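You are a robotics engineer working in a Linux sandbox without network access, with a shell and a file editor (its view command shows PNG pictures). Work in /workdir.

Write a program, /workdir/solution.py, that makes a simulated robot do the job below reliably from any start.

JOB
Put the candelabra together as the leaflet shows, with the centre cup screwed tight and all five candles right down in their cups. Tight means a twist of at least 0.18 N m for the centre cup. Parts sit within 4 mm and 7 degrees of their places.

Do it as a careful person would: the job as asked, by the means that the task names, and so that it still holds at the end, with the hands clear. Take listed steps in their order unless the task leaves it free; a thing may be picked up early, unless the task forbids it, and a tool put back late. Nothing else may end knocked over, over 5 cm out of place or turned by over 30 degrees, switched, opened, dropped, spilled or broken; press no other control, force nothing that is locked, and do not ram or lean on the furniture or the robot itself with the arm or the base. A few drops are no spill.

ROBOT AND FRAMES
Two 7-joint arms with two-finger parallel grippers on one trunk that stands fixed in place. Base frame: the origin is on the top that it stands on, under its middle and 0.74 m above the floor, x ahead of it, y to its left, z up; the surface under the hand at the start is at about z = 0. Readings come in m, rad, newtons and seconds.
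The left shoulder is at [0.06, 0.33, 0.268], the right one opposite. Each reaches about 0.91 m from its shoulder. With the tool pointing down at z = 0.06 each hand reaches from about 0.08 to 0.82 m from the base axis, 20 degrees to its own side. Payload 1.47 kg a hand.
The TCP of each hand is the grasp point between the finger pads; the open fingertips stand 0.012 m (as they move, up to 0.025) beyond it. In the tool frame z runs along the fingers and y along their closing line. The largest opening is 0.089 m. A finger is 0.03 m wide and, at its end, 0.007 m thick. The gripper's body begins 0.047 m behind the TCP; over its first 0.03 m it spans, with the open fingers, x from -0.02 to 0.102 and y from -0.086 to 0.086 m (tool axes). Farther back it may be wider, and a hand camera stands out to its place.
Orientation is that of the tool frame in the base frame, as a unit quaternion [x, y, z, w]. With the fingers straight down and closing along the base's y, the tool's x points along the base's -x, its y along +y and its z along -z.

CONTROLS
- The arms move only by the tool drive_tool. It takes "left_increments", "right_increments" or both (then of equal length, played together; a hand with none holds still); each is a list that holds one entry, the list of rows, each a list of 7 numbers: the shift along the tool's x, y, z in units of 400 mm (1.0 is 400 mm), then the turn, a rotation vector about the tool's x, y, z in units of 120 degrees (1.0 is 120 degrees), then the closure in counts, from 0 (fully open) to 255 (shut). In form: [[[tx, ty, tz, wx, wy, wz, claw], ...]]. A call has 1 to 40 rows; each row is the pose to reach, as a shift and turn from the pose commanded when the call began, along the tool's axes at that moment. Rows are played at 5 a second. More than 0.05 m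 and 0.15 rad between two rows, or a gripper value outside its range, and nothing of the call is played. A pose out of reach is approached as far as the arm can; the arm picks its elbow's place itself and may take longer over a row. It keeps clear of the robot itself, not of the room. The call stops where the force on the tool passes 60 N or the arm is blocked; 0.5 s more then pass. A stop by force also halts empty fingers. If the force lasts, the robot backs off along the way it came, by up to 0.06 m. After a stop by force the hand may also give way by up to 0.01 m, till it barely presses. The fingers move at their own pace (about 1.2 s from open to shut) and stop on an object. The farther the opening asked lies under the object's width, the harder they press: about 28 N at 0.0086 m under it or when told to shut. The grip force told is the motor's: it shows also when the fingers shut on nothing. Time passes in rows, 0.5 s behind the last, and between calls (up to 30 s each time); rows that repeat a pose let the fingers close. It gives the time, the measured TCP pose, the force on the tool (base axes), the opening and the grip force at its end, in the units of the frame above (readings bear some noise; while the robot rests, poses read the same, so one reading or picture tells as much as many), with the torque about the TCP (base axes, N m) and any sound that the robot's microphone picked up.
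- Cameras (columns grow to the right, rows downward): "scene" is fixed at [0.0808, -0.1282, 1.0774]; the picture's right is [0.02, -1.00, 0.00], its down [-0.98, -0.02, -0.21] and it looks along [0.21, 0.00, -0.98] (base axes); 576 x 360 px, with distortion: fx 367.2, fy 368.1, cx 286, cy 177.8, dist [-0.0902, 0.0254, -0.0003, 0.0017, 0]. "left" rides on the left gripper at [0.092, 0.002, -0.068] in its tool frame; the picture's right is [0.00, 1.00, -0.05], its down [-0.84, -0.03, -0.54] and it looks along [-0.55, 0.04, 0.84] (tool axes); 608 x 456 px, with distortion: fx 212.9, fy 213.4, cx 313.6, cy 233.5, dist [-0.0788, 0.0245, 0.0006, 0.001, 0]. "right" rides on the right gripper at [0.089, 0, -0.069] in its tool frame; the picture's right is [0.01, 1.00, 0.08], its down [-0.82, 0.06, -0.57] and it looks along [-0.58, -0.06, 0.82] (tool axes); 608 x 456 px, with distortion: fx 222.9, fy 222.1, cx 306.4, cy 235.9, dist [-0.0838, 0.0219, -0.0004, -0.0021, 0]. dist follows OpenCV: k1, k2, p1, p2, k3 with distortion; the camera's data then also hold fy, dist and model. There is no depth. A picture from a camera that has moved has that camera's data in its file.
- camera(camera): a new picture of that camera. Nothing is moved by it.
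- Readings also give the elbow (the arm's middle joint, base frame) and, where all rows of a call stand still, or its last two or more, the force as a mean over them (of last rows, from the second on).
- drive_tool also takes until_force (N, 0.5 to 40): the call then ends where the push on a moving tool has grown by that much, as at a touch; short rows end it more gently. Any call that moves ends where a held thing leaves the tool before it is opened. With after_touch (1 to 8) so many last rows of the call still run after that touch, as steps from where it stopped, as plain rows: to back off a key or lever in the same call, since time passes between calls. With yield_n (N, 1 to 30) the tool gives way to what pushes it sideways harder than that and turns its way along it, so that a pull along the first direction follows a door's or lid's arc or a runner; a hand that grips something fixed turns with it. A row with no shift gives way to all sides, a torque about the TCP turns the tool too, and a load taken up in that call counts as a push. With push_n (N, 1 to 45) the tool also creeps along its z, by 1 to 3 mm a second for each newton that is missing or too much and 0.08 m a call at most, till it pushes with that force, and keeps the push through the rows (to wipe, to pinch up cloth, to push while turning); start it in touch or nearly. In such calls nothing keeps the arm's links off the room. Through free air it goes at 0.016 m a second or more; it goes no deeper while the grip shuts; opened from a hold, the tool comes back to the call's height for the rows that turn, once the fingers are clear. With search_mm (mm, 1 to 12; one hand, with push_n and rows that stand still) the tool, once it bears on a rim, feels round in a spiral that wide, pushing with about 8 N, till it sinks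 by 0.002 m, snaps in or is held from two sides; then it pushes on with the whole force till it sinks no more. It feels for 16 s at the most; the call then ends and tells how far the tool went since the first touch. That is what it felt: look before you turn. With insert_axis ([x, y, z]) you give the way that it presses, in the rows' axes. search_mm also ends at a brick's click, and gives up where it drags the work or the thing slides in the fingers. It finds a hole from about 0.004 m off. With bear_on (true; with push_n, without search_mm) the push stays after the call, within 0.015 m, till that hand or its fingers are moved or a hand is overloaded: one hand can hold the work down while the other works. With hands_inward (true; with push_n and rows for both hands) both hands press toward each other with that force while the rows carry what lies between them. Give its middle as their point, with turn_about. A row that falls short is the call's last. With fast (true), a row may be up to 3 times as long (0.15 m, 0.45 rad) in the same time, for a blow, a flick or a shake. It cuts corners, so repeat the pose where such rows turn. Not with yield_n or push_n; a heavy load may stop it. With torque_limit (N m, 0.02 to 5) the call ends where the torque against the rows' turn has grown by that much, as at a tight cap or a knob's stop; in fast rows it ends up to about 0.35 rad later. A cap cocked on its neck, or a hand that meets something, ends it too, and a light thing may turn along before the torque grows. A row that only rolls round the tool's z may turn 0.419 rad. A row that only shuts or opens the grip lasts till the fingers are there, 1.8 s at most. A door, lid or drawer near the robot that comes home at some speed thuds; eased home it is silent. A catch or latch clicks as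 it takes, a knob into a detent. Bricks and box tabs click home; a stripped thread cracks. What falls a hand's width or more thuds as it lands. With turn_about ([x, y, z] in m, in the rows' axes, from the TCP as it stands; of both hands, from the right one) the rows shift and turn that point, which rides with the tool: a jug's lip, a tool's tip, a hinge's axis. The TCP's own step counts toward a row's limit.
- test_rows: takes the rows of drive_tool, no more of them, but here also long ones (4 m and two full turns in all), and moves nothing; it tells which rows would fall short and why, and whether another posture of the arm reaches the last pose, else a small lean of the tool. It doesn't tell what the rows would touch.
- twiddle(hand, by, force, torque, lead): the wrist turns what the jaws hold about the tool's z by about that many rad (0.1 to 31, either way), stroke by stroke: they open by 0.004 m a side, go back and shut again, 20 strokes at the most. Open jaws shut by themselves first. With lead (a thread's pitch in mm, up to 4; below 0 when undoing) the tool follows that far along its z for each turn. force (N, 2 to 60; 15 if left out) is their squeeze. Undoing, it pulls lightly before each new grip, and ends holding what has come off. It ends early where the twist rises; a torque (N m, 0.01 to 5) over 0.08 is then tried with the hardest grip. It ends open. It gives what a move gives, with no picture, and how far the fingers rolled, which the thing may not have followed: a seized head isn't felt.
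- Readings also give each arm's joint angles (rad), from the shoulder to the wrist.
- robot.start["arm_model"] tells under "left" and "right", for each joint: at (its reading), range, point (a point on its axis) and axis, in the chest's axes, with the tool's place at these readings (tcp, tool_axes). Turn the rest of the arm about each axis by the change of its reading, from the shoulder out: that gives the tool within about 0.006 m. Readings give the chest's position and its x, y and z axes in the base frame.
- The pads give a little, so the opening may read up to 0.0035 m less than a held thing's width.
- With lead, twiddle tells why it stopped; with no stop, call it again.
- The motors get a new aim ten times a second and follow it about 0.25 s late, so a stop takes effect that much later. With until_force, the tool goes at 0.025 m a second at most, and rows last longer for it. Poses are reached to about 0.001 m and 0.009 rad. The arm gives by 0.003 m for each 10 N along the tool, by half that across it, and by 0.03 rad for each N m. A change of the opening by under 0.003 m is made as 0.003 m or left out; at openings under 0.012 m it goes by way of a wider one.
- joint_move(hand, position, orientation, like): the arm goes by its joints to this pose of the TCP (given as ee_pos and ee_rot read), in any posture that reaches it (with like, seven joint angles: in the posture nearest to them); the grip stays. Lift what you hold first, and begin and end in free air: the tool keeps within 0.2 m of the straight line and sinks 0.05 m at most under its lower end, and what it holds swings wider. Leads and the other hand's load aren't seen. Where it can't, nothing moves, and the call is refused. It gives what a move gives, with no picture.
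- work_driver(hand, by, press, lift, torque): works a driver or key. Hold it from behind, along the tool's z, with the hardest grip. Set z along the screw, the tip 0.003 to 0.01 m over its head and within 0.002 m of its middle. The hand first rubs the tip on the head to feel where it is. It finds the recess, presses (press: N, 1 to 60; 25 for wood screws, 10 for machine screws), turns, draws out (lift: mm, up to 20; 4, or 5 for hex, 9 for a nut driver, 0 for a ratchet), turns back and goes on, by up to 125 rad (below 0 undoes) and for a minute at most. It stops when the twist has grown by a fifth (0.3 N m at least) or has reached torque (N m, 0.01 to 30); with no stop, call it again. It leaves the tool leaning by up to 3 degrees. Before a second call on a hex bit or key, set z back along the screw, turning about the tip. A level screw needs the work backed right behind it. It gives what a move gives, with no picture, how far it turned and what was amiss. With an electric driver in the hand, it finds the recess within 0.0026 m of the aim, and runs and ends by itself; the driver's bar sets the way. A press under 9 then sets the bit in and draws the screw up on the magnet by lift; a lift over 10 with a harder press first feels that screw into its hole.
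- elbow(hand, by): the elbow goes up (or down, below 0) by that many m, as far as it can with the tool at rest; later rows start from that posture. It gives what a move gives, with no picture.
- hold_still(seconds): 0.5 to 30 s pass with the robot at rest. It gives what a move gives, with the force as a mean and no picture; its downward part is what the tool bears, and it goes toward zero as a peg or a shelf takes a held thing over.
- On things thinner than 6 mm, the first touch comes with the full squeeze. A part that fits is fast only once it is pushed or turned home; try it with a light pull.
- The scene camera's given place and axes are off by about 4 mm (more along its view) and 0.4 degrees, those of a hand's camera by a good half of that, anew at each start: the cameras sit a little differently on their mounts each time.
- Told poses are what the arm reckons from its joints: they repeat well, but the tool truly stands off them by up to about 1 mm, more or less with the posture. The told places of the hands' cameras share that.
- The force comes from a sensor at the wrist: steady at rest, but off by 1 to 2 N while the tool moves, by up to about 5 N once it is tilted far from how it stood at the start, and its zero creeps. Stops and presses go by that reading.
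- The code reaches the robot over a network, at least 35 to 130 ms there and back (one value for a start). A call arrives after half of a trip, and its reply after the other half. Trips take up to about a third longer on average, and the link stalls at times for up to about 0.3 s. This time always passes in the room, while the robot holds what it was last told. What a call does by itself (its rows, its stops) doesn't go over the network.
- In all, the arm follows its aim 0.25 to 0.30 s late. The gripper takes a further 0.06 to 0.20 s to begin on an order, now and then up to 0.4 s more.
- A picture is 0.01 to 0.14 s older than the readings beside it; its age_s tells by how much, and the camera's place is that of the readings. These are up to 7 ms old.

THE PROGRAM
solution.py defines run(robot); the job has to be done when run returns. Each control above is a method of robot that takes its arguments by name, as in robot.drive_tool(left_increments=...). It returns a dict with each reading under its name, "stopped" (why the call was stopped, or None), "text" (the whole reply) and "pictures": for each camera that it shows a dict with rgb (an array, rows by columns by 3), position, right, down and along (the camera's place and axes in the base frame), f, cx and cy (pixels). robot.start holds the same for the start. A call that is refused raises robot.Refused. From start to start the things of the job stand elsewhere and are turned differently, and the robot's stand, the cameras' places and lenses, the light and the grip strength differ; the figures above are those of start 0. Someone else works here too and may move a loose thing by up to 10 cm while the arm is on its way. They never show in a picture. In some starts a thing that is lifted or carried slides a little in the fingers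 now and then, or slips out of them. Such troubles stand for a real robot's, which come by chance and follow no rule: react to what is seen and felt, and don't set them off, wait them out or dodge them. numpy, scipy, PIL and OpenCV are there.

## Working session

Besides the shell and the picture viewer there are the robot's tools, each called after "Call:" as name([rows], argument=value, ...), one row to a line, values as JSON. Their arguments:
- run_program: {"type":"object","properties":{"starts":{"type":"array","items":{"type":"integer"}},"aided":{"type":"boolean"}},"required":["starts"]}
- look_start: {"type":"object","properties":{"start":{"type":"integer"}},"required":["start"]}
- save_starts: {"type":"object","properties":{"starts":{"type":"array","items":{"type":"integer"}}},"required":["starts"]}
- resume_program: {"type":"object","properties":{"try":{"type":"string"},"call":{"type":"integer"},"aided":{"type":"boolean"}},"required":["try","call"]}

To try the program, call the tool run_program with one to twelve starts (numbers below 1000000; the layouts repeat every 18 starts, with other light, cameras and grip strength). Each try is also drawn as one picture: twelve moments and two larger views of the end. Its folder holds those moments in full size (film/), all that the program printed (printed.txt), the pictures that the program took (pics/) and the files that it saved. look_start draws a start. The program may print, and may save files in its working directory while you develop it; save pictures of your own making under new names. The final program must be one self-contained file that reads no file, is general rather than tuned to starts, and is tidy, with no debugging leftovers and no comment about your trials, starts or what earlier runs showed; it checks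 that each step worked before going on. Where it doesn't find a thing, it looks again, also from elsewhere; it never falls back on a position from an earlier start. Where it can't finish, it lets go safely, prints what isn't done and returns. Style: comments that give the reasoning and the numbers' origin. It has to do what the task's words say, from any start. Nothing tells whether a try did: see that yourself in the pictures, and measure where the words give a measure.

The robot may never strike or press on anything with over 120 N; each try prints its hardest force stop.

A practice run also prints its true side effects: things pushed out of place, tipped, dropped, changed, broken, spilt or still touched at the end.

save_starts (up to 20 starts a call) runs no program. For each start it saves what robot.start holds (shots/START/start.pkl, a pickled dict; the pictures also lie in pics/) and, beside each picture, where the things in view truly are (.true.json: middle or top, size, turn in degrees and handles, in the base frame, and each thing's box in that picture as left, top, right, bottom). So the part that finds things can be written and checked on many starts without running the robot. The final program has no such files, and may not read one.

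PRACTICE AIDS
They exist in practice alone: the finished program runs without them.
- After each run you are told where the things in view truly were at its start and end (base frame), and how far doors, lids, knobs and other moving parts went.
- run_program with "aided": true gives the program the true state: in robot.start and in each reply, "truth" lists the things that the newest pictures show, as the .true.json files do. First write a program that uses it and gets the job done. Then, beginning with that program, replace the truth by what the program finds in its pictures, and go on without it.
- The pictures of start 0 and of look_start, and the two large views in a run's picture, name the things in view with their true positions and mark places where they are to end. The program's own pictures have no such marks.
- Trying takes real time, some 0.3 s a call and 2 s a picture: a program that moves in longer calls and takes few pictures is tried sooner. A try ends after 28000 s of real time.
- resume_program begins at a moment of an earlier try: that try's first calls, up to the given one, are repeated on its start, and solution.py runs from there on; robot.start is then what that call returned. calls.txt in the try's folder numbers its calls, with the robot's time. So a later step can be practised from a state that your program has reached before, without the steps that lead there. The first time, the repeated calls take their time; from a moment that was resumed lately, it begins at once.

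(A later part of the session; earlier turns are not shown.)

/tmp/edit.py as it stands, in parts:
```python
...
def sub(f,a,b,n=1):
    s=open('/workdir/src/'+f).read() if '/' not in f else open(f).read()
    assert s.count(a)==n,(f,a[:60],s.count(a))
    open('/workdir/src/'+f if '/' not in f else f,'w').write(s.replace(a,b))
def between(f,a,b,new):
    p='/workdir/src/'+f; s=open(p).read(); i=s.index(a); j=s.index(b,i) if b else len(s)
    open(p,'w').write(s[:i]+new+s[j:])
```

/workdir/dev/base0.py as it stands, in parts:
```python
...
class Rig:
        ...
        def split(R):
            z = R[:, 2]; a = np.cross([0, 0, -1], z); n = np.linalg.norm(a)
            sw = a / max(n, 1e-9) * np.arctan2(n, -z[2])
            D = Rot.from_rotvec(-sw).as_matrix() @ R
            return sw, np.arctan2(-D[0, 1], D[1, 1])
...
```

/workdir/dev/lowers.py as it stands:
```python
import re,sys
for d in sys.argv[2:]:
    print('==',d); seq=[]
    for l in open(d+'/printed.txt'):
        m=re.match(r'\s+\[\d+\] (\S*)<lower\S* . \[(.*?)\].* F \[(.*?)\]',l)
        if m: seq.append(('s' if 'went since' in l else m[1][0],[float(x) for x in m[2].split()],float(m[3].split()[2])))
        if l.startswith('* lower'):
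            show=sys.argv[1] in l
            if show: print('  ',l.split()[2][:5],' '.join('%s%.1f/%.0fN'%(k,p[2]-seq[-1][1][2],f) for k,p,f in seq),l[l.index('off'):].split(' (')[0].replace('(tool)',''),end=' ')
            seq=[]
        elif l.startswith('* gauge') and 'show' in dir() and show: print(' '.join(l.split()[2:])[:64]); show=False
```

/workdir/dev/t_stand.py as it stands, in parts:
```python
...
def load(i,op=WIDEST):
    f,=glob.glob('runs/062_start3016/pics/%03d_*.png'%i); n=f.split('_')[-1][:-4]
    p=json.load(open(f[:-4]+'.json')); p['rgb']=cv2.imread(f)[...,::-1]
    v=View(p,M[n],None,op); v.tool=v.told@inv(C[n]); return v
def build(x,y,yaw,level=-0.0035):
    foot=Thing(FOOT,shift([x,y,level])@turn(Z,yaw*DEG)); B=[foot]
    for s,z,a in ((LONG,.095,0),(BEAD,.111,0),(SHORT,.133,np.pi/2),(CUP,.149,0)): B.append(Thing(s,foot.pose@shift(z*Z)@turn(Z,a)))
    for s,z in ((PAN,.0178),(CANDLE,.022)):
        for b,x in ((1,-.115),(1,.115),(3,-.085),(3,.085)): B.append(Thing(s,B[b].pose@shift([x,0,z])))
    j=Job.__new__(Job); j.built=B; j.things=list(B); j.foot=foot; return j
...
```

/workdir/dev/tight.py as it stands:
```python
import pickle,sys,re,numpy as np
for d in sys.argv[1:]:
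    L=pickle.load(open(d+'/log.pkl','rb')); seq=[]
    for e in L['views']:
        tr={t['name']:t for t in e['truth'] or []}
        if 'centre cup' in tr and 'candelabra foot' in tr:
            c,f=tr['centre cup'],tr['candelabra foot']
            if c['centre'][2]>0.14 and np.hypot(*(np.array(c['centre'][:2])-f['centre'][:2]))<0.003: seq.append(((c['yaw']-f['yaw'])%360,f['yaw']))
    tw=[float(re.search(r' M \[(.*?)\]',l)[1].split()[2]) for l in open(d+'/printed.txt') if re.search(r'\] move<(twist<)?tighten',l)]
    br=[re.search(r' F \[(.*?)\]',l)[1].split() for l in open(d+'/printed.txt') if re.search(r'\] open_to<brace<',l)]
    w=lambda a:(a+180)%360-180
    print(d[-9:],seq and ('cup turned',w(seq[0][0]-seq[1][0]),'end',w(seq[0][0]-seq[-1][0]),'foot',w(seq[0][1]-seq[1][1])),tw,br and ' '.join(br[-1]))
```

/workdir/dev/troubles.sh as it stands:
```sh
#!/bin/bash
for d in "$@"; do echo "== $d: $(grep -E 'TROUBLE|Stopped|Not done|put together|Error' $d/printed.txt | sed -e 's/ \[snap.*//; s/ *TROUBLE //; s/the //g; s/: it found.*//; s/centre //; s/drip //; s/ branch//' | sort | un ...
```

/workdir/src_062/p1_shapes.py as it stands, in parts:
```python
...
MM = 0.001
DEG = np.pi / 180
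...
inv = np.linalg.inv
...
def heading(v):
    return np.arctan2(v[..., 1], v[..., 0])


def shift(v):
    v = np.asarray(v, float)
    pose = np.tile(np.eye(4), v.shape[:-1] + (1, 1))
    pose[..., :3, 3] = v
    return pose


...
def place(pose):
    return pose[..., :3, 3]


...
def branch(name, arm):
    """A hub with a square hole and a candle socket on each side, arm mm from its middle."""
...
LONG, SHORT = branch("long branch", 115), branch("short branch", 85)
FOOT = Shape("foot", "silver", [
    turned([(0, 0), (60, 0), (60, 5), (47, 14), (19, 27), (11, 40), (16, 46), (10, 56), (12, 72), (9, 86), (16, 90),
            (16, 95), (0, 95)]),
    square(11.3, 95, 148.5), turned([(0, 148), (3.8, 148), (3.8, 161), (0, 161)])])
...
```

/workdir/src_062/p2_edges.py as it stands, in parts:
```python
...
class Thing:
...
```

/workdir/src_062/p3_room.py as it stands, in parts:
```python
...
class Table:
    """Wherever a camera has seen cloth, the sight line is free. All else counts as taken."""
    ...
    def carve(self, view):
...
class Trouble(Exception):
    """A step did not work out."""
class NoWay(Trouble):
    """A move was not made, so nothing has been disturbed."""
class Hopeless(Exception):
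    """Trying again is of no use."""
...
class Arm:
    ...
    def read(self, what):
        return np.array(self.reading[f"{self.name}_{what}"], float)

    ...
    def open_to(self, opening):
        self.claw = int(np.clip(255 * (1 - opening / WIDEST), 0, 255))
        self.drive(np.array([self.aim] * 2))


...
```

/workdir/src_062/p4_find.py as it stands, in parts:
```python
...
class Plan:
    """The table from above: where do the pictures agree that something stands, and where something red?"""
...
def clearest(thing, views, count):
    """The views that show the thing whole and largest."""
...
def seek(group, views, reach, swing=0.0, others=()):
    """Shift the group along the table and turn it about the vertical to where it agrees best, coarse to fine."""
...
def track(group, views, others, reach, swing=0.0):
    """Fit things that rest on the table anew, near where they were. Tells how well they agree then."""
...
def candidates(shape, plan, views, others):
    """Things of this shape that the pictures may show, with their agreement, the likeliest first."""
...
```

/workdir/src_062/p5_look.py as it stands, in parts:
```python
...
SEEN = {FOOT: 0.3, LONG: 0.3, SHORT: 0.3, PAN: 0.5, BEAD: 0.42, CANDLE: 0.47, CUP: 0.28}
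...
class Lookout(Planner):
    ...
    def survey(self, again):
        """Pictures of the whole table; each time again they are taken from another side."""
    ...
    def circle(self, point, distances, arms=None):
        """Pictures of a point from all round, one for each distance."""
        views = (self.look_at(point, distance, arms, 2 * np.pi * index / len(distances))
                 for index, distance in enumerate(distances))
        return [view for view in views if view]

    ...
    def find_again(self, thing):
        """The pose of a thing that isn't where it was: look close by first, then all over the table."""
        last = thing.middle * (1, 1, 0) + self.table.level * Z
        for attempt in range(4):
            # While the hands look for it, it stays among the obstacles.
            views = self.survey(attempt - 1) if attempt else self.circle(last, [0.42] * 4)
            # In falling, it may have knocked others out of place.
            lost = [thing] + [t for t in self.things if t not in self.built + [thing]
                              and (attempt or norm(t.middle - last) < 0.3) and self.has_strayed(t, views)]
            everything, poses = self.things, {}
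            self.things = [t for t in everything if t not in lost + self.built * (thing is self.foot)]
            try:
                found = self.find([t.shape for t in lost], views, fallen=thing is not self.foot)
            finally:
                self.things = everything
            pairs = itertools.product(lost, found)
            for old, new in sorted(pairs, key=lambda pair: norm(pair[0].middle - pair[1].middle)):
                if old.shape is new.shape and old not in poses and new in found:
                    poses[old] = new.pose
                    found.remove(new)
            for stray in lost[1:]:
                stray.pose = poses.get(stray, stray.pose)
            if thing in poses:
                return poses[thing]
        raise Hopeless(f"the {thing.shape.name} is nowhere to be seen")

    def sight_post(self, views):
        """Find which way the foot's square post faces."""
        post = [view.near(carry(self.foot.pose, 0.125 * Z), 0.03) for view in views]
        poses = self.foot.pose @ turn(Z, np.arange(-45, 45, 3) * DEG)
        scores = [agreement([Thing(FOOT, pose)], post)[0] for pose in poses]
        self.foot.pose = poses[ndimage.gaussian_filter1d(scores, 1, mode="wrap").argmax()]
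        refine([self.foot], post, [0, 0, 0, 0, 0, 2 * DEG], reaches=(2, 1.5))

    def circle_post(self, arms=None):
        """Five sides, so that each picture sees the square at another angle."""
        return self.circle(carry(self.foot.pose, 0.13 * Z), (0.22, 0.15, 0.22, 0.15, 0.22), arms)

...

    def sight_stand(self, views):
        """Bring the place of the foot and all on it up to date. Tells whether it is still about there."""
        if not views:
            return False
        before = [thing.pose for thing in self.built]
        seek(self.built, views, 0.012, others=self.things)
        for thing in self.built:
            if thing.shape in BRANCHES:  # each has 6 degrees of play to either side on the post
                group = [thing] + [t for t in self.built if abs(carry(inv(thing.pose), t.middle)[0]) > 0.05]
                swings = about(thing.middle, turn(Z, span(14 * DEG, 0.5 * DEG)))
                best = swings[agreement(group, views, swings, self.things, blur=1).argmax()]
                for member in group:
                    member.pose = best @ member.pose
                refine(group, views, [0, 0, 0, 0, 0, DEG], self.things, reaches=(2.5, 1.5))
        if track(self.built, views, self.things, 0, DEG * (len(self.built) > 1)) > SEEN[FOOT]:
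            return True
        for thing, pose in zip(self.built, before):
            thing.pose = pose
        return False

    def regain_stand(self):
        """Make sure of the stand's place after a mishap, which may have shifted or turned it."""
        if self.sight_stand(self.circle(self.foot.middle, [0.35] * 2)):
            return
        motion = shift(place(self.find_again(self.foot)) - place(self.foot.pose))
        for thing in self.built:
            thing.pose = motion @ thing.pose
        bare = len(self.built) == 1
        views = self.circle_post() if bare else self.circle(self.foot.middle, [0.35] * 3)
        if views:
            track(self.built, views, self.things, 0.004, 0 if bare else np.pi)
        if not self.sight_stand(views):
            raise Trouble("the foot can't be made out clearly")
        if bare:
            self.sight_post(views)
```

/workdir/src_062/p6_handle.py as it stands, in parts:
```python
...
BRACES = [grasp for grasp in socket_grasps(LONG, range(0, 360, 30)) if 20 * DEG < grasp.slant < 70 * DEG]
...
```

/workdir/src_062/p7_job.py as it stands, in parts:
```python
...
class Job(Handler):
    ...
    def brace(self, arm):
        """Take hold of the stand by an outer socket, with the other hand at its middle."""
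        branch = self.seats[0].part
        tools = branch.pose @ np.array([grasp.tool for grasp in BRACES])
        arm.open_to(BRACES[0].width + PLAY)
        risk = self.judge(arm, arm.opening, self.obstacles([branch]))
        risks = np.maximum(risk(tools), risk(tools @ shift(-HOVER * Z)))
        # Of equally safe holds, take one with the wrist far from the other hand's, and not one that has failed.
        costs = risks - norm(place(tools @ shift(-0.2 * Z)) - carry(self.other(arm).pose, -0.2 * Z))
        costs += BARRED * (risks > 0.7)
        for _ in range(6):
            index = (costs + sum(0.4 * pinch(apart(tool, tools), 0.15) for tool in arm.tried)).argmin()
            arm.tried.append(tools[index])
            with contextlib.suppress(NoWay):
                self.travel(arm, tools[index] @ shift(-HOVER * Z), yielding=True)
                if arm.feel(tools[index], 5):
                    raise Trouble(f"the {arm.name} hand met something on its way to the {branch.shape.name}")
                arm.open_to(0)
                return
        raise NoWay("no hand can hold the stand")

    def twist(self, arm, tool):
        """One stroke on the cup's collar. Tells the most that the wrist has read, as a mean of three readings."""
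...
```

```bash
cd /workdir && cat > /tmp/e.py <<'E'
exec(open('/workdir/dev/edit.py').read())
sub('p5_look.py','''    def sight_stand(self, views):
''','''    def sight_stand(self, views, swing=0.0):
''')
sub('p5_look.py','''        seek(self.built, views, 0.012, others=self.things)
''','''        seek(self.built, views, 0.012, swing, self.things)
''')
between('p5_look.py','    def regain_stand(self):',None,'''    def find_stand(self):
        """How the stand has moved. It is sought as a whole, since its branches and pans hide much of the foot."""
        loose = [thing for thing in self.things if thing not in self.built]
        for attempt in range(4):
            views, fits = self.survey(attempt - 1) if attempt else self.circle(place(self.foot.pose), [0.45] * 4), []
            for _, guess in candidates(FOOT, Plan(self.table, views, loose), views, loose)[:4] + [(0, self.foot)]:
                copies = [Thing(t.shape, shift(guess.middle - self.foot.middle) @ t.pose) for t in self.built]
                shown = clearest(guess, views, 4)
                fits.append((track(copies, shown, loose, 0.012, np.pi / 2) if shown else 0, copies[0].pose))
            score, pose = max(fits, key=lambda fit: fit[0])
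            if score > SEEN[FOOT]:
                return pose @ inv(self.foot.pose)
        raise Hopeless("the stand is nowhere to be seen")

    def regain_stand(self):
        """Make sure of the stand's place after a mishap. It may have spun along with the cup or a tight candle."""
        bare = len(self.built) == 1
        if self.sight_stand(self.circle(self.foot.middle, [0.35] * 2), 0 if bare else np.pi / 2):
            return
        motion = shift(place(self.find_again(self.foot)) - place(self.foot.pose)) if bare else self.find_stand()
        for thing in self.built:
            thing.pose = motion @ thing.pose
        views = self.circle_post() if bare else self.circle(self.foot.middle, [0.35] * 3)
        if not self.sight_stand(views):
            raise Trouble("the foot can't be made out clearly")
        if bare:
            self.sight_post(views)
''')
sub('p5_look.py','''            self.things = [t for t in everything if t not in lost + self.built * (thing is self.foot)]
''','''            self.things = [t for t in everything if t not in lost]
''')
E
python3 /tmp/e.py; grep -n "class Table" -A32 src/p3_room.py; grep -h "open_to<brace" runs/06[01]_*/printed.txt | grep -o "op [0-9.]*" | sort | uniq -c | awk '{printf "%s:%s ",$3,$1}'
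```

```text
7:class Table:
8-    """Wherever a camera has seen cloth, the sight line is free. All else counts as taken."""
9-
10-    CELL = 0.01
11-    LEAFLET = np.array([0.193, 0.42, 0.265])  # the depth, width and height of this A3 card, which leans back
12-    TALLEST = 0.28  # nothing on the table is taller than the leaflet
13-    BASE = 0.11  # the radius of the arms' bases, which stand on it and may hide its corners
14-
15-    def __init__(self, shoulders):
16-        self.level = -0.005  # midway in the range that the robot's stand allows, till it is felt
17-        self.shoulders = np.array(shoulders)
18-        self.xs, self.ys = 0.35 + span(0.75, self.CELL), span(1.0, self.CELL)  # all that the arms reach
19-        self.cells = lattice(self.xs, self.ys, [0.0])
20-        self.heights = np.full(len(self.cells), self.TALLEST)
21-        self.edges, self.leaflet = None, np.empty((0, 3))
22-
23-    def carve(self, view):
24-        for height in np.arange(0, self.TALLEST - 0.01, 0.02):
25-            open_cells = np.flatnonzero(self.heights > height)
26-            pixels = view.project(self.cells[open_cells] + (self.level + height) * Z)
27-            framed = view.frames(pixels)
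28-            column, row = pixels[framed].round().astype(int).T
29-            self.heights[open_cells[framed][view.cloth[row, column] > 0]] = height
30-        bare = ndimage.binary_opening((self.heights == 0).reshape(len(self.xs), -1), np.ones((4, 4)))
31-        corners = np.vstack([self.cells[bare.ravel()], *(self.shoulders + spun(self.BASE * X, Z, 8))])
32-        self.edges = ConvexHull(corners[:, :2]).equations
33-
34-    def place_leaflet(self):
35-        """Sight lines pass under the leaflet and would carve off its top, so place it by its lower edge."""
36-        taken = np.float32(self.heights > 0).reshape(len(self.xs), -1)
37-        steps, turns, scores = span(0.27, self.CELL), turn(Z, span(80 * DEG, 2 * DEG)), []
38-        for x, y, _ in carry(inv(turns), lattice(steps, steps, [0])).transpose(0, 2, 1):
39-            # A strip behind that edge is hidden; before it and past both its ends there is cloth.
28.4:2 28.7:2 28.8:12 28.9:8 47.6:1 47.9:1 48.0:4 48.1:4 48.2:1 48.3:1 48.4:5 48.5:2 48.8:1 49.2:1 49.3:2 49.6:1 
```

```bash
cd /workdir && cat > /tmp/e.py <<'E'
exec(open('/workdir/dev/edit.py').read())
sub('p7_job.py','''                arm.open_to(0)
                return
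        raise NoWay("no hand can hold the stand")''','''                arm.open_to(0)
                if abs(arm.opening - BRACES[0].width) > 4 * MM:
                    raise Trouble(f"the {arm.name} hand has no hold of the {branch.shape.name}")
                return
        raise NoWay("no hand can hold the stand")''')
E
python3 /tmp/e.py; cat > dev/t_stand2.py <<'E'
exec(open('dev/t_stand.py').read().split("if __name__")[0])
ids=sorted(int(f.split('/')[-1].split('_')[0]) for f in glob.glob('runs/062_start3016/pics/*.png') if '000_' not in f)
late=[i for i in ids if i>635]
T=Table([[0.06,0.33,0.268],[0.06,-0.33,0.268]]); T.level=-0.0035
for i in ids[:24]+late[:14]: T.carve(load(i))
rng=np.random.default_rng(0)
for name,sel in (('circle',(627,629,633,635)),('survey',late[:14])):
    V=[load(i) for i in sel]
    for k in range(3):
        a=rng.uniform(0,7); r=(0,0.05,0.1)[k]
        j=build(.368+r*np.cos(a),.19+r*np.sin(a),rng.uniform(-170,-10)); j.table=T; j.circle=lambda *a:V; j.survey=lambda a:(print('again'),V)[1]; t=time.time()
        try: m=j.find_stand()@j.foot.pose; print(name,r,place(m),heading(m[:3,0])/DEG,round(time.time()-t))
        except Hopeless as e: print(name,r,e)
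V=[load(i) for i in (622,625)]
for yaw in (-34,-60,-70,-88,-110,-150,-175):
    j=build(.37,.193,yaw); print(yaw,j.sight_stand(V,np.pi/2),place(j.foot.pose),heading(j.foot.pose[:3,0])/DEG,heading(j.built[1].pose[:3,0])/DEG)
E
time python3 dev/t_stand2.py
```

```text
circle 0 [ 0.368  0.19  -0.004] -88.38916447723521 36
circle 0.05 [ 0.368  0.189 -0.004] -88.50241677632826 33
circle 0.1 [ 0.368  0.189 -0.004] -88.85610799586533 33
survey 0 [ 0.367  0.19  -0.004] -89.07750553664033 29
survey 0.05 [ 0.367  0.19  -0.004] -88.95614474671787 28
survey 0.1 [ 0.367  0.19  -0.004] -88.98248117819786 28
-34 True [ 0.368  0.189 -0.004] -88.01823609363967 -88.243501456363
-60 True [ 0.368  0.189 -0.004] -88.9506883859812 -88.24750251271603
-70 True [ 0.368  0.189 -0.004] -88.91635738485802 -88.24043149215593
-88 True [ 0.368  0.189 -0.004] -88.2323757796107 -88.18803651069221
-110 True [ 0.368  0.189 -0.004] -88.7641913538835 -88.18207115079481
-150 True [ 0.368  0.189 -0.004] -88.66690512653555 -88.18087971334798
-175 True [ 0.368  0.189 -0.004] -88.59260056457482 -88.17125037715064
real	3m39.107s
user	2m49.240s
sys	0m51.997s
```

```bash
cd /workdir && cat > /tmp/e.py <<'E'
exec(open('/workdir/dev/edit.py').read())
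sub('p5_look.py','''        """Make sure of the stand's place after a mishap. It may have spun along with the cup or a tight candle."""
        bare = len(self.built) == 1
        if self.sight_stand(self.circle(self.foot.middle, [0.35] * 2), 0 if bare else np.pi / 2):
''','''        """Make sure of the stand's place after a mishap, which may have shifted or turned it."""
        # Once both branches are on, it may have spun far, along with the cup or a tight candle.
        bare, swing = len(self.built) == 1, np.pi / 2 * any(thing.shape is SHORT for thing in self.built)
        if self.sight_stand(self.circle(self.foot.middle, [0.35] * 2), swing):
''')
E
python3 /tmp/e.py; dev/build.sh; cp -r src src_063
```

```text
(no output)
```

Call:
run_program(starts=[3016,3025], aided=true)

```text
start 3016: the program ran to its end; ended at 1399 s after 572 calls; force stops 0; side effects: none; picture: runs/064_start3016/film.png
truly, at the start (base frame, m): long branch middle [0.55, 0.266, 0.017], turned -124.0 degrees; spacer bead middle [0.195, 0.0, 0.007], turned -54.0 degrees; short branch middle [0.512, -0.011, 0.017], turned 129.0 degrees; drip pan middle [0.235, 0.275, 0.002], turned 73.0 degrees; drip pan middle [0.405, 0.382, 0.002], turned -155.0 degrees; drip pan middle [0.485, 0.548, 0.002], turned 114.0 degrees; drip pan middle [0.59, 0.483, 0.002], turned 71.0 degrees; red candle middle [0.129, 0.177, 0.05], turned 85.0 degrees; red candle middle [0.082, 0.139, 0.05], turned -134.0 degrees; red candle middle [0.035, 0.102, 0.05], turned 128.0 degrees; red candle middle [0.143, 0.111, 0.05], turned -5.0 degrees; red candle middle [0.096, 0.073, 0.05], turned 87.0 degrees; centre cup middle [0.347, 0.038, 0.019], turned -131.0 degrees; candelabra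 foot middle [0.368, 0.195, 0.077], turned -113.0 degrees; leaflet middle [0.732, 0.184, 0.129], turned -136.0 degrees
truly, at the end (base frame, m): long branch middle [0.366, 0.197, 0.112], turned -61.0 degrees; spacer bead middle [0.366, 0.197, 0.118], turned -48.0 degrees; short branch middle [0.366, 0.197, 0.15], turned 29.0 degrees; drip pan middle [0.422, 0.096, 0.115], turned 171.0 degrees; drip pan middle [0.31, 0.297, 0.115], turned 127.0 degrees; drip pan middle [0.292, 0.156, 0.153], turned -160.0 degrees; drip pan middle [0.44, 0.238, 0.153], turned -38.0 degrees; red candle middle [0.422, 0.097, 0.163], turned -27.0 degrees; red candle middle [0.44, 0.238, 0.201], turned -107.0 degrees; red candle middle [0.366, 0.197, 0.221], turned -47.0 degrees; red candle middle [0.31, 0.297, 0.163], turned -113.0 degrees; red candle middle [0.292, 0.156, 0.201], turned -19.0 degrees; centre cup middle [0.366, 0.197, 0.168], turned -93.0 degrees; silver polish tin middle [0.285, -0.441, 0.047], turned 172.0 degrees; wax taper tin middle [0.364, -0.346, 0.062], turned -132.0 degrees
                                                                                                                                                                                                                                                                                                                                                                                                                                                                                                                                                                                                                                                                                                                                                                                                                                                                                                                                                                                                                                                                                                                                                                                                                                                                                                                                                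                                                                                                                                                                                                                                                                                                                                                                                                                                                                                                                                                                                                                                                                                                                                                                                                                                                                                                                                                                                                                                                                                                                                                                                                                       
cpu 278 calls 572 views 107

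start 3025: the program ran to its end; ended at 1309 s after 574 calls; force stops 0; side effects: none; picture: runs/064_start3025/film.png
truly, at the start (base frame, m): long branch middle [0.406, 0.362, 0.012], turned 90.0 degrees; spacer bead middle [0.327, 0.246, 0.002], turned -15.0 degrees; short branch middle [0.521, -0.105, 0.012], turned 83.0 degrees; drip pan middle [0.141, 0.132, -0.004], turned 13.0 degrees; drip pan middle [0.255, 0.38, -0.004], turned -89.0 degrees; drip pan middle [0.143, 0.053, -0.004], turned -86.0 degrees; drip pan middle [0.473, 0.095, -0.004], turned -18.0 degrees; red candle middle [0.233, -0.109, 0.045], turned 75.0 degrees; red candle middle [0.248, -0.167, 0.045], turned 12.0 degrees; red candle middle [0.263, -0.225, 0.045], turned -95.0 degrees; red candle middle [0.299, -0.123, 0.045], turned -119.0 degrees; red candle middle [0.314, -0.181, 0.045], turned 124.0 degrees; centre cup middle [0.232, -0.018, 0.007], turned -87.0 degrees; candle holder block middle [0.277, -0.16, 0.003], turned -75.0 degrees; leaflet middle [0.561, 0.416, 0.123], turned -83.0 degrees; candelabra foot middle [0.321, 0.108, 0.071], turned -84.0 degrees
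truly, at the end (base frame, m): long branch middle [0.322, 0.109, 0.106], turned -86.0 degrees; spacer bead middle [0.322, 0.109, 0.112], turned 123.0 degrees; short branch middle [0.322, 0.109, 0.144], turned 2.0 degrees; drip pan middle [0.33, -0.006, 0.109], turned -6.0 degrees; drip pan middle [0.237, 0.106, 0.147], turned -176.0 degrees; drip pan middle [0.407, 0.113, 0.147], turned -83.0 degrees; drip pan middle [0.314, 0.224, 0.109], turned 121.0 degrees; red candle middle [0.329, -0.005, 0.157], turned 11.0 degrees; red candle middle [0.406, 0.113, 0.195], turned -6.0 degrees; red candle middle [0.321, 0.108, 0.216], turned -136.0 degrees; red candle middle [0.315, 0.224, 0.158], turned -92.0 degrees; red candle middle [0.237, 0.105, 0.196], turned -9.0 degrees; centre cup middle [0.322, 0.109, 0.162], turned 67.0 degrees; leaflet middle [0.561, 0.416, 0.123], turned -83.0 degrees; candle holder block middle [0.277, -0.16, 0.003], turned -75.0 degrees; wax taper tin middle [0.704, -0.235, 0.057], turned -114.0 degrees
                                                                                                                                                                                                                                                                                                                                                                                                                                                                                                                                                                                                                                                                                                                                                                                                                                                                                                                                                                                                                                                                                                                                                                                                                                                                                                                                                                                                           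                                                                                                                                                                                                                                                                                                                                                                                                                                                                                                                                                                                                                                                                                                                                                                                                                                                                                                                                                                                                                                                                                                                                                            
cpu 308 calls 574 views 120
```

```bash
cd /workdir; dev/troubles.sh runs/064_*; python3 - <<'E'
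import pickle,sys
for d in ('runs/064_start3016','runs/061_start2050'):
    L=pickle.load(open(d+'/log.pkl','rb')); out=[]
    for e in L['views']:
        tr={t['name']:t for t in e['truth'] or []}
        if 'centre cup' in tr and 'long branch' in tr and tr['centre cup']['centre'][2]>0.14:
            c,f=tr['centre cup'],tr['long branch']; s=((c['yaw']-f['yaw'])%360,f['yaw'])
            if not out or out[-1][1]!=s: out.append((e['call'],s))
    print(d,out)
E
n=$(grep -n "==== advance" runs/064_start3016/printed.txt | tail -20 | cut -d: -f1 | tail -1); tail -n +$n runs/064_start3016/printed.txt | sed 's/ q \[[^]]*\]//' | cut -c1-200 | head -60; python3 dev/tight.py runs/064_*; python3 dev/lowers.py candle runs/064_start3016
```

```text
== runs/064_start3016: 1 The candelabra is put together.;1 stand is not where it was; | drip carry,drip carry,candle carry,candle carry,candle carry,
== runs/064_start3025: 1 The candelabra is put together.;1 cup is not where it was; | bead carry,centre carry,centre carry,centre carry,drip carry,long carry,
runs/064_start3016 [(178, (5.0, -26.0)), (190, (3.0, -27.0)), (231, (326.0, -27.0)), (434, (326.0, -29.0)), (477, (326.0, -27.0)), (530, (327.0, -73.0)), (562, (328.0, -61.0))]
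runs/061_start2050 [(225, (271.0, -125.0)), (238, (268.0, -128.0)), (271, (225.0, -128.0)), (381, (225.0, -130.0)), (423, (224.0, -129.0)), (473, (225.0, -136.0)), (560, (226.0, -141.0))]
* ==== advance candle after call 544 [snap 21]
* plan #12 candle left slant -0 cost 0.13 from [0.37 0.2  0.18]/8 to [0.37 0.2  0.17]/0 fit (2.5s)
    [545] open_to<take<advance l [364.6 203.1 384. ] e [-0.  -0.5 -0.3] yaw 60.0 lean 0.1 F [ 0.1 -0.3  0.7] M [ 0.07  0.04 -0.01] op 41.5 t 1317.0  
    [546] travel<take<advance l [380.4 183.6 321.5] e [ 0.3 -0.5 -0.3] yaw 130.3 lean 8.5 F [0.4 0.2 0.5] M [-0.02  0.06 -0.03] op 41.5 t 1319.3  
  [547] look 102 left
* track candle 0.87 err [-0.4  1.  -0. ] tilt 8.4/8 (0.1s)
    [548] feel<take<advance l [373.  191.4 262.2] e [ 0.  -0.2 -0.2] yaw 130.3 lean 8.3 F [0.3 0.1 0.8] M [-0.02  0.03 -0.04] op 41.5 t 1323.3  
    [549] open_to<take<advance l [373.2 191.2 262.2] e [ 0.2 -0.4 -0.2] yaw 130.3 lean 8.3 F [0.6 0.3 0.9] M [ 0.01  0.01 -0.04] op 20.8 t 1325.0  
    [550] move<advance<persist l [364.9 199.6 263.1] e [ 0.2 -0.3 -0.1] yaw 130.2 lean 0.4 F [ 1.5 -1.2  0.8] M [-0.03 -0.05 -0.02] op 20.8 t 1326.2  
    [551] feel<lower<advance l [365.  199.4 263.1] e [0. 0. 0.] yaw 130.2 lean 0.3 F [ 1.  -0.6  1.2] M [0.01 0.01 0.  ] op 20.8 t 1327.5 STOP stopped in row 3 (left hand): the force on the tool chang
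    [552] press<lower<advance l [366.1 199.4 261. ] e [ 1.4 -0.5 -2. ] yaw 130.8 lean 0.6 F [-1.   1.6  8.3] M [0.03 0.08 0.15] op 20.8 t 1332.9  
    [553] press<lower<advance l [365.9 199.3 259.5] e [-0.2 -0.1 -1.5] yaw 130.6 lean 0.4 F [0.  1.6 7.9] M [0.06 0.   0.16] op 20.8 t 1338.4  
    [554] press<lower<advance l [366.5 198.8 254. ] e [0. 0. 0.] yaw 130.7 lean 0.6 F [ 0.2 -0.7  8.2] M [-0.04 -0.05  0.15] op 20.8 t 1343.8  
    [555] press<lower<advance l [366.4 199.4 250.2] e [-0.1  0.6 -3.8] yaw 130.6 lean 0.6 F [-0.3  0.   9.3] M [0.08 0.01 0.08] op 20.8 t 1349.2  
    [556] press<lower<advance l [367.  199.2 244.1] e [0. 0. 0.] yaw 130.6 lean 0.4 F [ 0.7  0.9 10.3] M [ 0.1  -0.03  0.14] op 20.8 t 1354.9  
    [557] press<lower<advance l [366.6 199.2 237. ] e [0. 0. 0.] yaw 130.6 lean 0.5 F [1.7 0.8 9.5] M [-0.01 -0.08  0.16] op 20.8 t 1360.3  
    [558] press<lower<advance l [367.5 199.2 234.7] e [ 1.1  0.1 -2.3] yaw 106.5 lean 0.3 F [ 0.4  3.1 12.1] M [-0.02 -0.05  0.09] op 20.8 t 1361.8  
    [559] press<lower<advance l [365.1 199.2 234.8] e [-2.4  0.   0.1] yaw 106.3 lean 0.2 F [1.5 0.7 0.8] M [ 0.   -0.15  0.02] op 20.8 t 1364.0  
* lower candle True calls 9 off(tool) [-2.2  0.1 20.1] (0.1s)
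    [560] open_to<let_go<advance l [364.8 199.1 234.4] e [-0.3 -0.1 -0.4] yaw 106.3 lean 0.2 F [0.1 0.2 0.6] M [-0.01  0.02 -0.01] op 41.5 t 1365.7  
    [561] move<let_go<advance l [365.1 199.1 304.4] e [-0.2 -0.1 -0.4] yaw 106.3 lean 0.2 F [-0.1  0.2  0.6] M [-0.02 -0.01 -0.01] op 41.5 t 1367.3  
  [562] look 103 left
* track foot 0.70 err [-0.5 -0.8  0.7] yaw -11.5 tilt 0.0/0 (0.3s)
* gauge candle rise -0.1 agree 0.70 err [-0.4 -0.8  1.2] tilt 0.0/0 (0.7s)
    [563] travel<look_at<<genexpr> l [382.3 191.2 354.1] e [-0.5 -0.7  0.5] yaw -179.8 lean 0.3 F [-0.2  0.3  0.4] M [-0.03 -0.02 -0.01] op 41.5 t 1370.6  
    [564] open_to<look_at<<genexpr> l [382.3 191.3 353.9] e [-0.5 -0.6  0.3] yaw -179.9 lean 0.3 F [-0.2  0.2  0.5] M [-0.02 -0.02 -0.01] op 88.7 t 1372.4  
  [565] look 104 left
    [566] travel<look_at<<genexpr> l [361.  213.1 353.8] e [ 0.4 -0.2  0.2] yaw -60.1 lean 0.3 F [0.1 0.2 0.6] M [-0.02  0.04 -0.01] op 88.7 t 1376.0  
  [567] look 105 left
    [568] travel<look_at<<genexpr> l [357.7 197.8 354.6] e [ 0.3 -0.4  0.6] yaw 179.9 lean 0.1 F [-0.2  0.2  0.8] M [-0.01 -0.01 -0.01] op 88.7 t 1379.5  
    [569] travel<look_at<<genexpr> l [353.3 183.2 353.8] e [ 0.1 -0.2  0.2] yaw 60.0 lean 0.1 F [-0.1  0.2  0.6] M [-0.02 -0.01  0.  ] op 88.7 t 1382.6  
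  [570] look 106 left
* track foot 0.66 err [ 0.  -0.6  0.7] yaw -11.4 tilt 0.0/0 (0.7s)
* gauge candle rise -1.3 agree 0.65 err [-0.4 -1.5  1.2] tilt 0.6/0 (2.3s)
* track foot 0.65 err [ 0.1 -0.6  0.7] yaw -11.4 tilt 0.0/0 (0.7s)
* gauge candle rise -0.5 agree 0.74 err [-0.  -0.1  1.2] tilt 0.2/0 (2.2s)
* track foot 0.66 err [ 0.1 -0.6  0.7] yaw -11.4 tilt 0.0/0 (0.7s)
* gauge candle rise -0.7 agree 0.68 err [0.4 0.  1.2] tilt 0.3/0 (2.2s)
* track foot 0.68 err [ 0.1 -0.6  0.7] yaw -11.4 tilt 0.0/0 (0.7s)
* gauge candle rise -1.1 agree 0.63 err [-0.3 -0.8  1.2] tilt 0.2/0 (2.2s)
* track foot 0.66 err [ 0.1 -0.6  0.7] yaw -11.4 tilt 0.0/0 (0.7s)
* gauge candle rise 0.2 agree 0.71 err [ 0.  -1.   1.2] tilt 0.4/0 (2.3s)
    [571] travel<park<withdraw l [369.8 423.4 347.2] e [-0.4  0.2  0.2] yaw 104.2 lean 0.3 F [-0.1  0.1  0.7] M [ 0.   -0.01 -0.01] op 88.7 t 1396.1  
    [572] travel<park<withdraw l [220.6 606.8 340. ] e [ 0.6 -0.3  0. ] yaw 148.1 lean 0.1 F [-0.1  0.2  0.6] M [-0.03 -0.01 -0.01] op 88.7 t 1398.5  
The candelabra is put together.
                                                                                                                                                                                                        
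cpu 278 calls 572 views 107
start3016 ('cup turned', 37.0, 'end', 35.0, 'foot', 0.0) [-0.02, 0.1, 0.11, 0.13, 0.12, 0.16, 0.17, 0.21, 0.2, 0.2, 0.26, 0.26, 0.31, -0.03, 0.27, 0.24, 0.21, 0.18, 0.16, 0.23, 0.31, 0.22, 0.39] 1.3 -0.6 -0.7
start3025 ('cup turned', 32.0, 'end', 32.0, 'foot', 0.0) [-0.01, 0.12, 0.13, 0.12, 0.17, 0.18, 0.2, 0.24, 0.25, 0.29, 0.29, 0.33] 1.4 -2.2 -1.2
== runs/064_start3016
   candl f31.1/2N p23.9/7N p18.0/7N p13.6/9N p12.1/10N p9.3/12N p6.6/11N p-0.3/12N p0.0/1N off [ 3.2 -1.  13.9] candle rise -1.0 agree 0.80 err [-0.7 2.1 1.2] tilt 1.0/0 (0.5s)
   candl f16.9/1N p3.9/6N p0.1/7N p-0.1/10N p0.0/1N off [ 0.2 -0.5 -0.3] candle rise -0.8 agree 0.75 err [-1.2 0.7 1.2] tilt 1.2/0 (0.5s)
   candl f18.1/1N p11.1/7N p4.8/6N p0.6/10N p-0.4/8N p0.0/0N off [0.4 0.4 1.9] candle rise -1.9 agree 0.56 err [-1.4 -0.9 1.2] tilt 0.8/0 (0.6s
   candl f19.2/1N p5.9/6N p0.2/7N p-0.1/9N p0.0/1N off [ 0.5 -0.2  2.2] candle rise 1.2 agree 0.53 err [ 0.8 -0.3 1.2] tilt 0.1/0 (0.7s)
   candl f41.6/1N p35.7/8N p34.2/7N p30.4/10N p28.4/10N p25.9/12N p22.8/12N p16.1/13N p0.3/15N p0.1/14N p0.0/1N off [ 0.7 -0.1 23.6] candle rise 8.3 agree 0.71 err [ 0.5 -0.3 -0. ] tilt 8.4/8 (2.3s
   candl f28.3/1N p26.2/8N p24.7/8N p19.2/8N p15.4/9N p9.3/10N p2.2/10N p-0.1/12N p0.0/1N off [-2.2  0.1 20.1] candle rise -0.1 agree 0.70 err [-0.4 -0.8 1.2] tilt 0.0/0 (0.7s
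```

```bash
cd /workdir && cat src/p[1-7]*.py > solution.py && cp solution.py dev/final_065.py && awk 'length>120' solution.py | wc -l && python3 -c "import solution; print('ok')" && wc -l solution.py && grep -n -i -E "truth|debug|[^_]open\(|imwrite|pickle|start [0-9]|trial|earlier run|print\(" solution.py; python3 -m pyflakes solution.py 2>&1 | head; diff dev/final_062.py solution.py
```

```text
0
ok
2023 solution.py
2021:        print("Stopped:", trouble)
2023:    print("Not done: " + "; ".join(job.undone()) if job.undone() else "The candelabra is put together.")
python3.13: No module named pyflakes
1201c1201
<             self.things = [t for t in everything if t not in lost + self.built * (thing is self.foot)]
---
>             self.things = [t for t in everything if t not in lost]
1282c1282
<     def sight_stand(self, views):
---
>     def sight_stand(self, views, swing=0.0):
1287c1287
<         seek(self.built, views, 0.012, others=self.things)
---
>         seek(self.built, views, 0.012, swing, self.things)
1301a1302,1315
>     def find_stand(self):
>         """How the stand has moved. It is sought as a whole, since its branches and pans hide much of the foot."""
>         loose = [thing for thing in self.things if thing not in self.built]
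>         for attempt in range(4):
>             views, fits = self.survey(attempt - 1) if attempt else self.circle(place(self.foot.pose), [0.45] * 4), []
>             for _, guess in candidates(FOOT, Plan(self.table, views, loose), views, loose)[:4] + [(0, self.foot)]:
>                 copies = [Thing(t.shape, shift(guess.middle - self.foot.middle) @ t.pose) for t in self.built]
>                 shown = clearest(guess, views, 4)
>                 fits.append((track(copies, shown, loose, 0.012, np.pi / 2) if shown else 0, copies[0].pose))
>             score, pose = max(fits, key=lambda fit: fit[0])
>             if score > SEEN[FOOT]:
>                 return pose @ inv(self.foot.pose)
>         raise Hopeless("the stand is nowhere to be seen")
> 
1304c1318,1320
<         if self.sight_stand(self.circle(self.foot.middle, [0.35] * 2)):
---
>         # Once both branches are on, it may have spun far, along with the cup or a tight candle.
>         bare, swing = len(self.built) == 1, np.pi / 2 * any(thing.shape is SHORT for thing in self.built)
>         if self.sight_stand(self.circle(self.foot.middle, [0.35] * 2), swing):
1306c1322
<         motion = shift(place(self.find_again(self.foot)) - place(self.foot.pose))
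---
>         motion = shift(place(self.find_again(self.foot)) - place(self.foot.pose)) if bare else self.find_stand()
1309d1324
<         bare = len(self.built) == 1
1311,1312d1325
<         if views:
<             track(self.built, views, self.things, 0.004, 0 if bare else np.pi)
1930a1944,1945
>                 if abs(arm.opening - BRACES[0].width) > 4 * MM:
>                     raise Trouble(f"the {arm.name} hand has no hold of the {branch.shape.name}")
```

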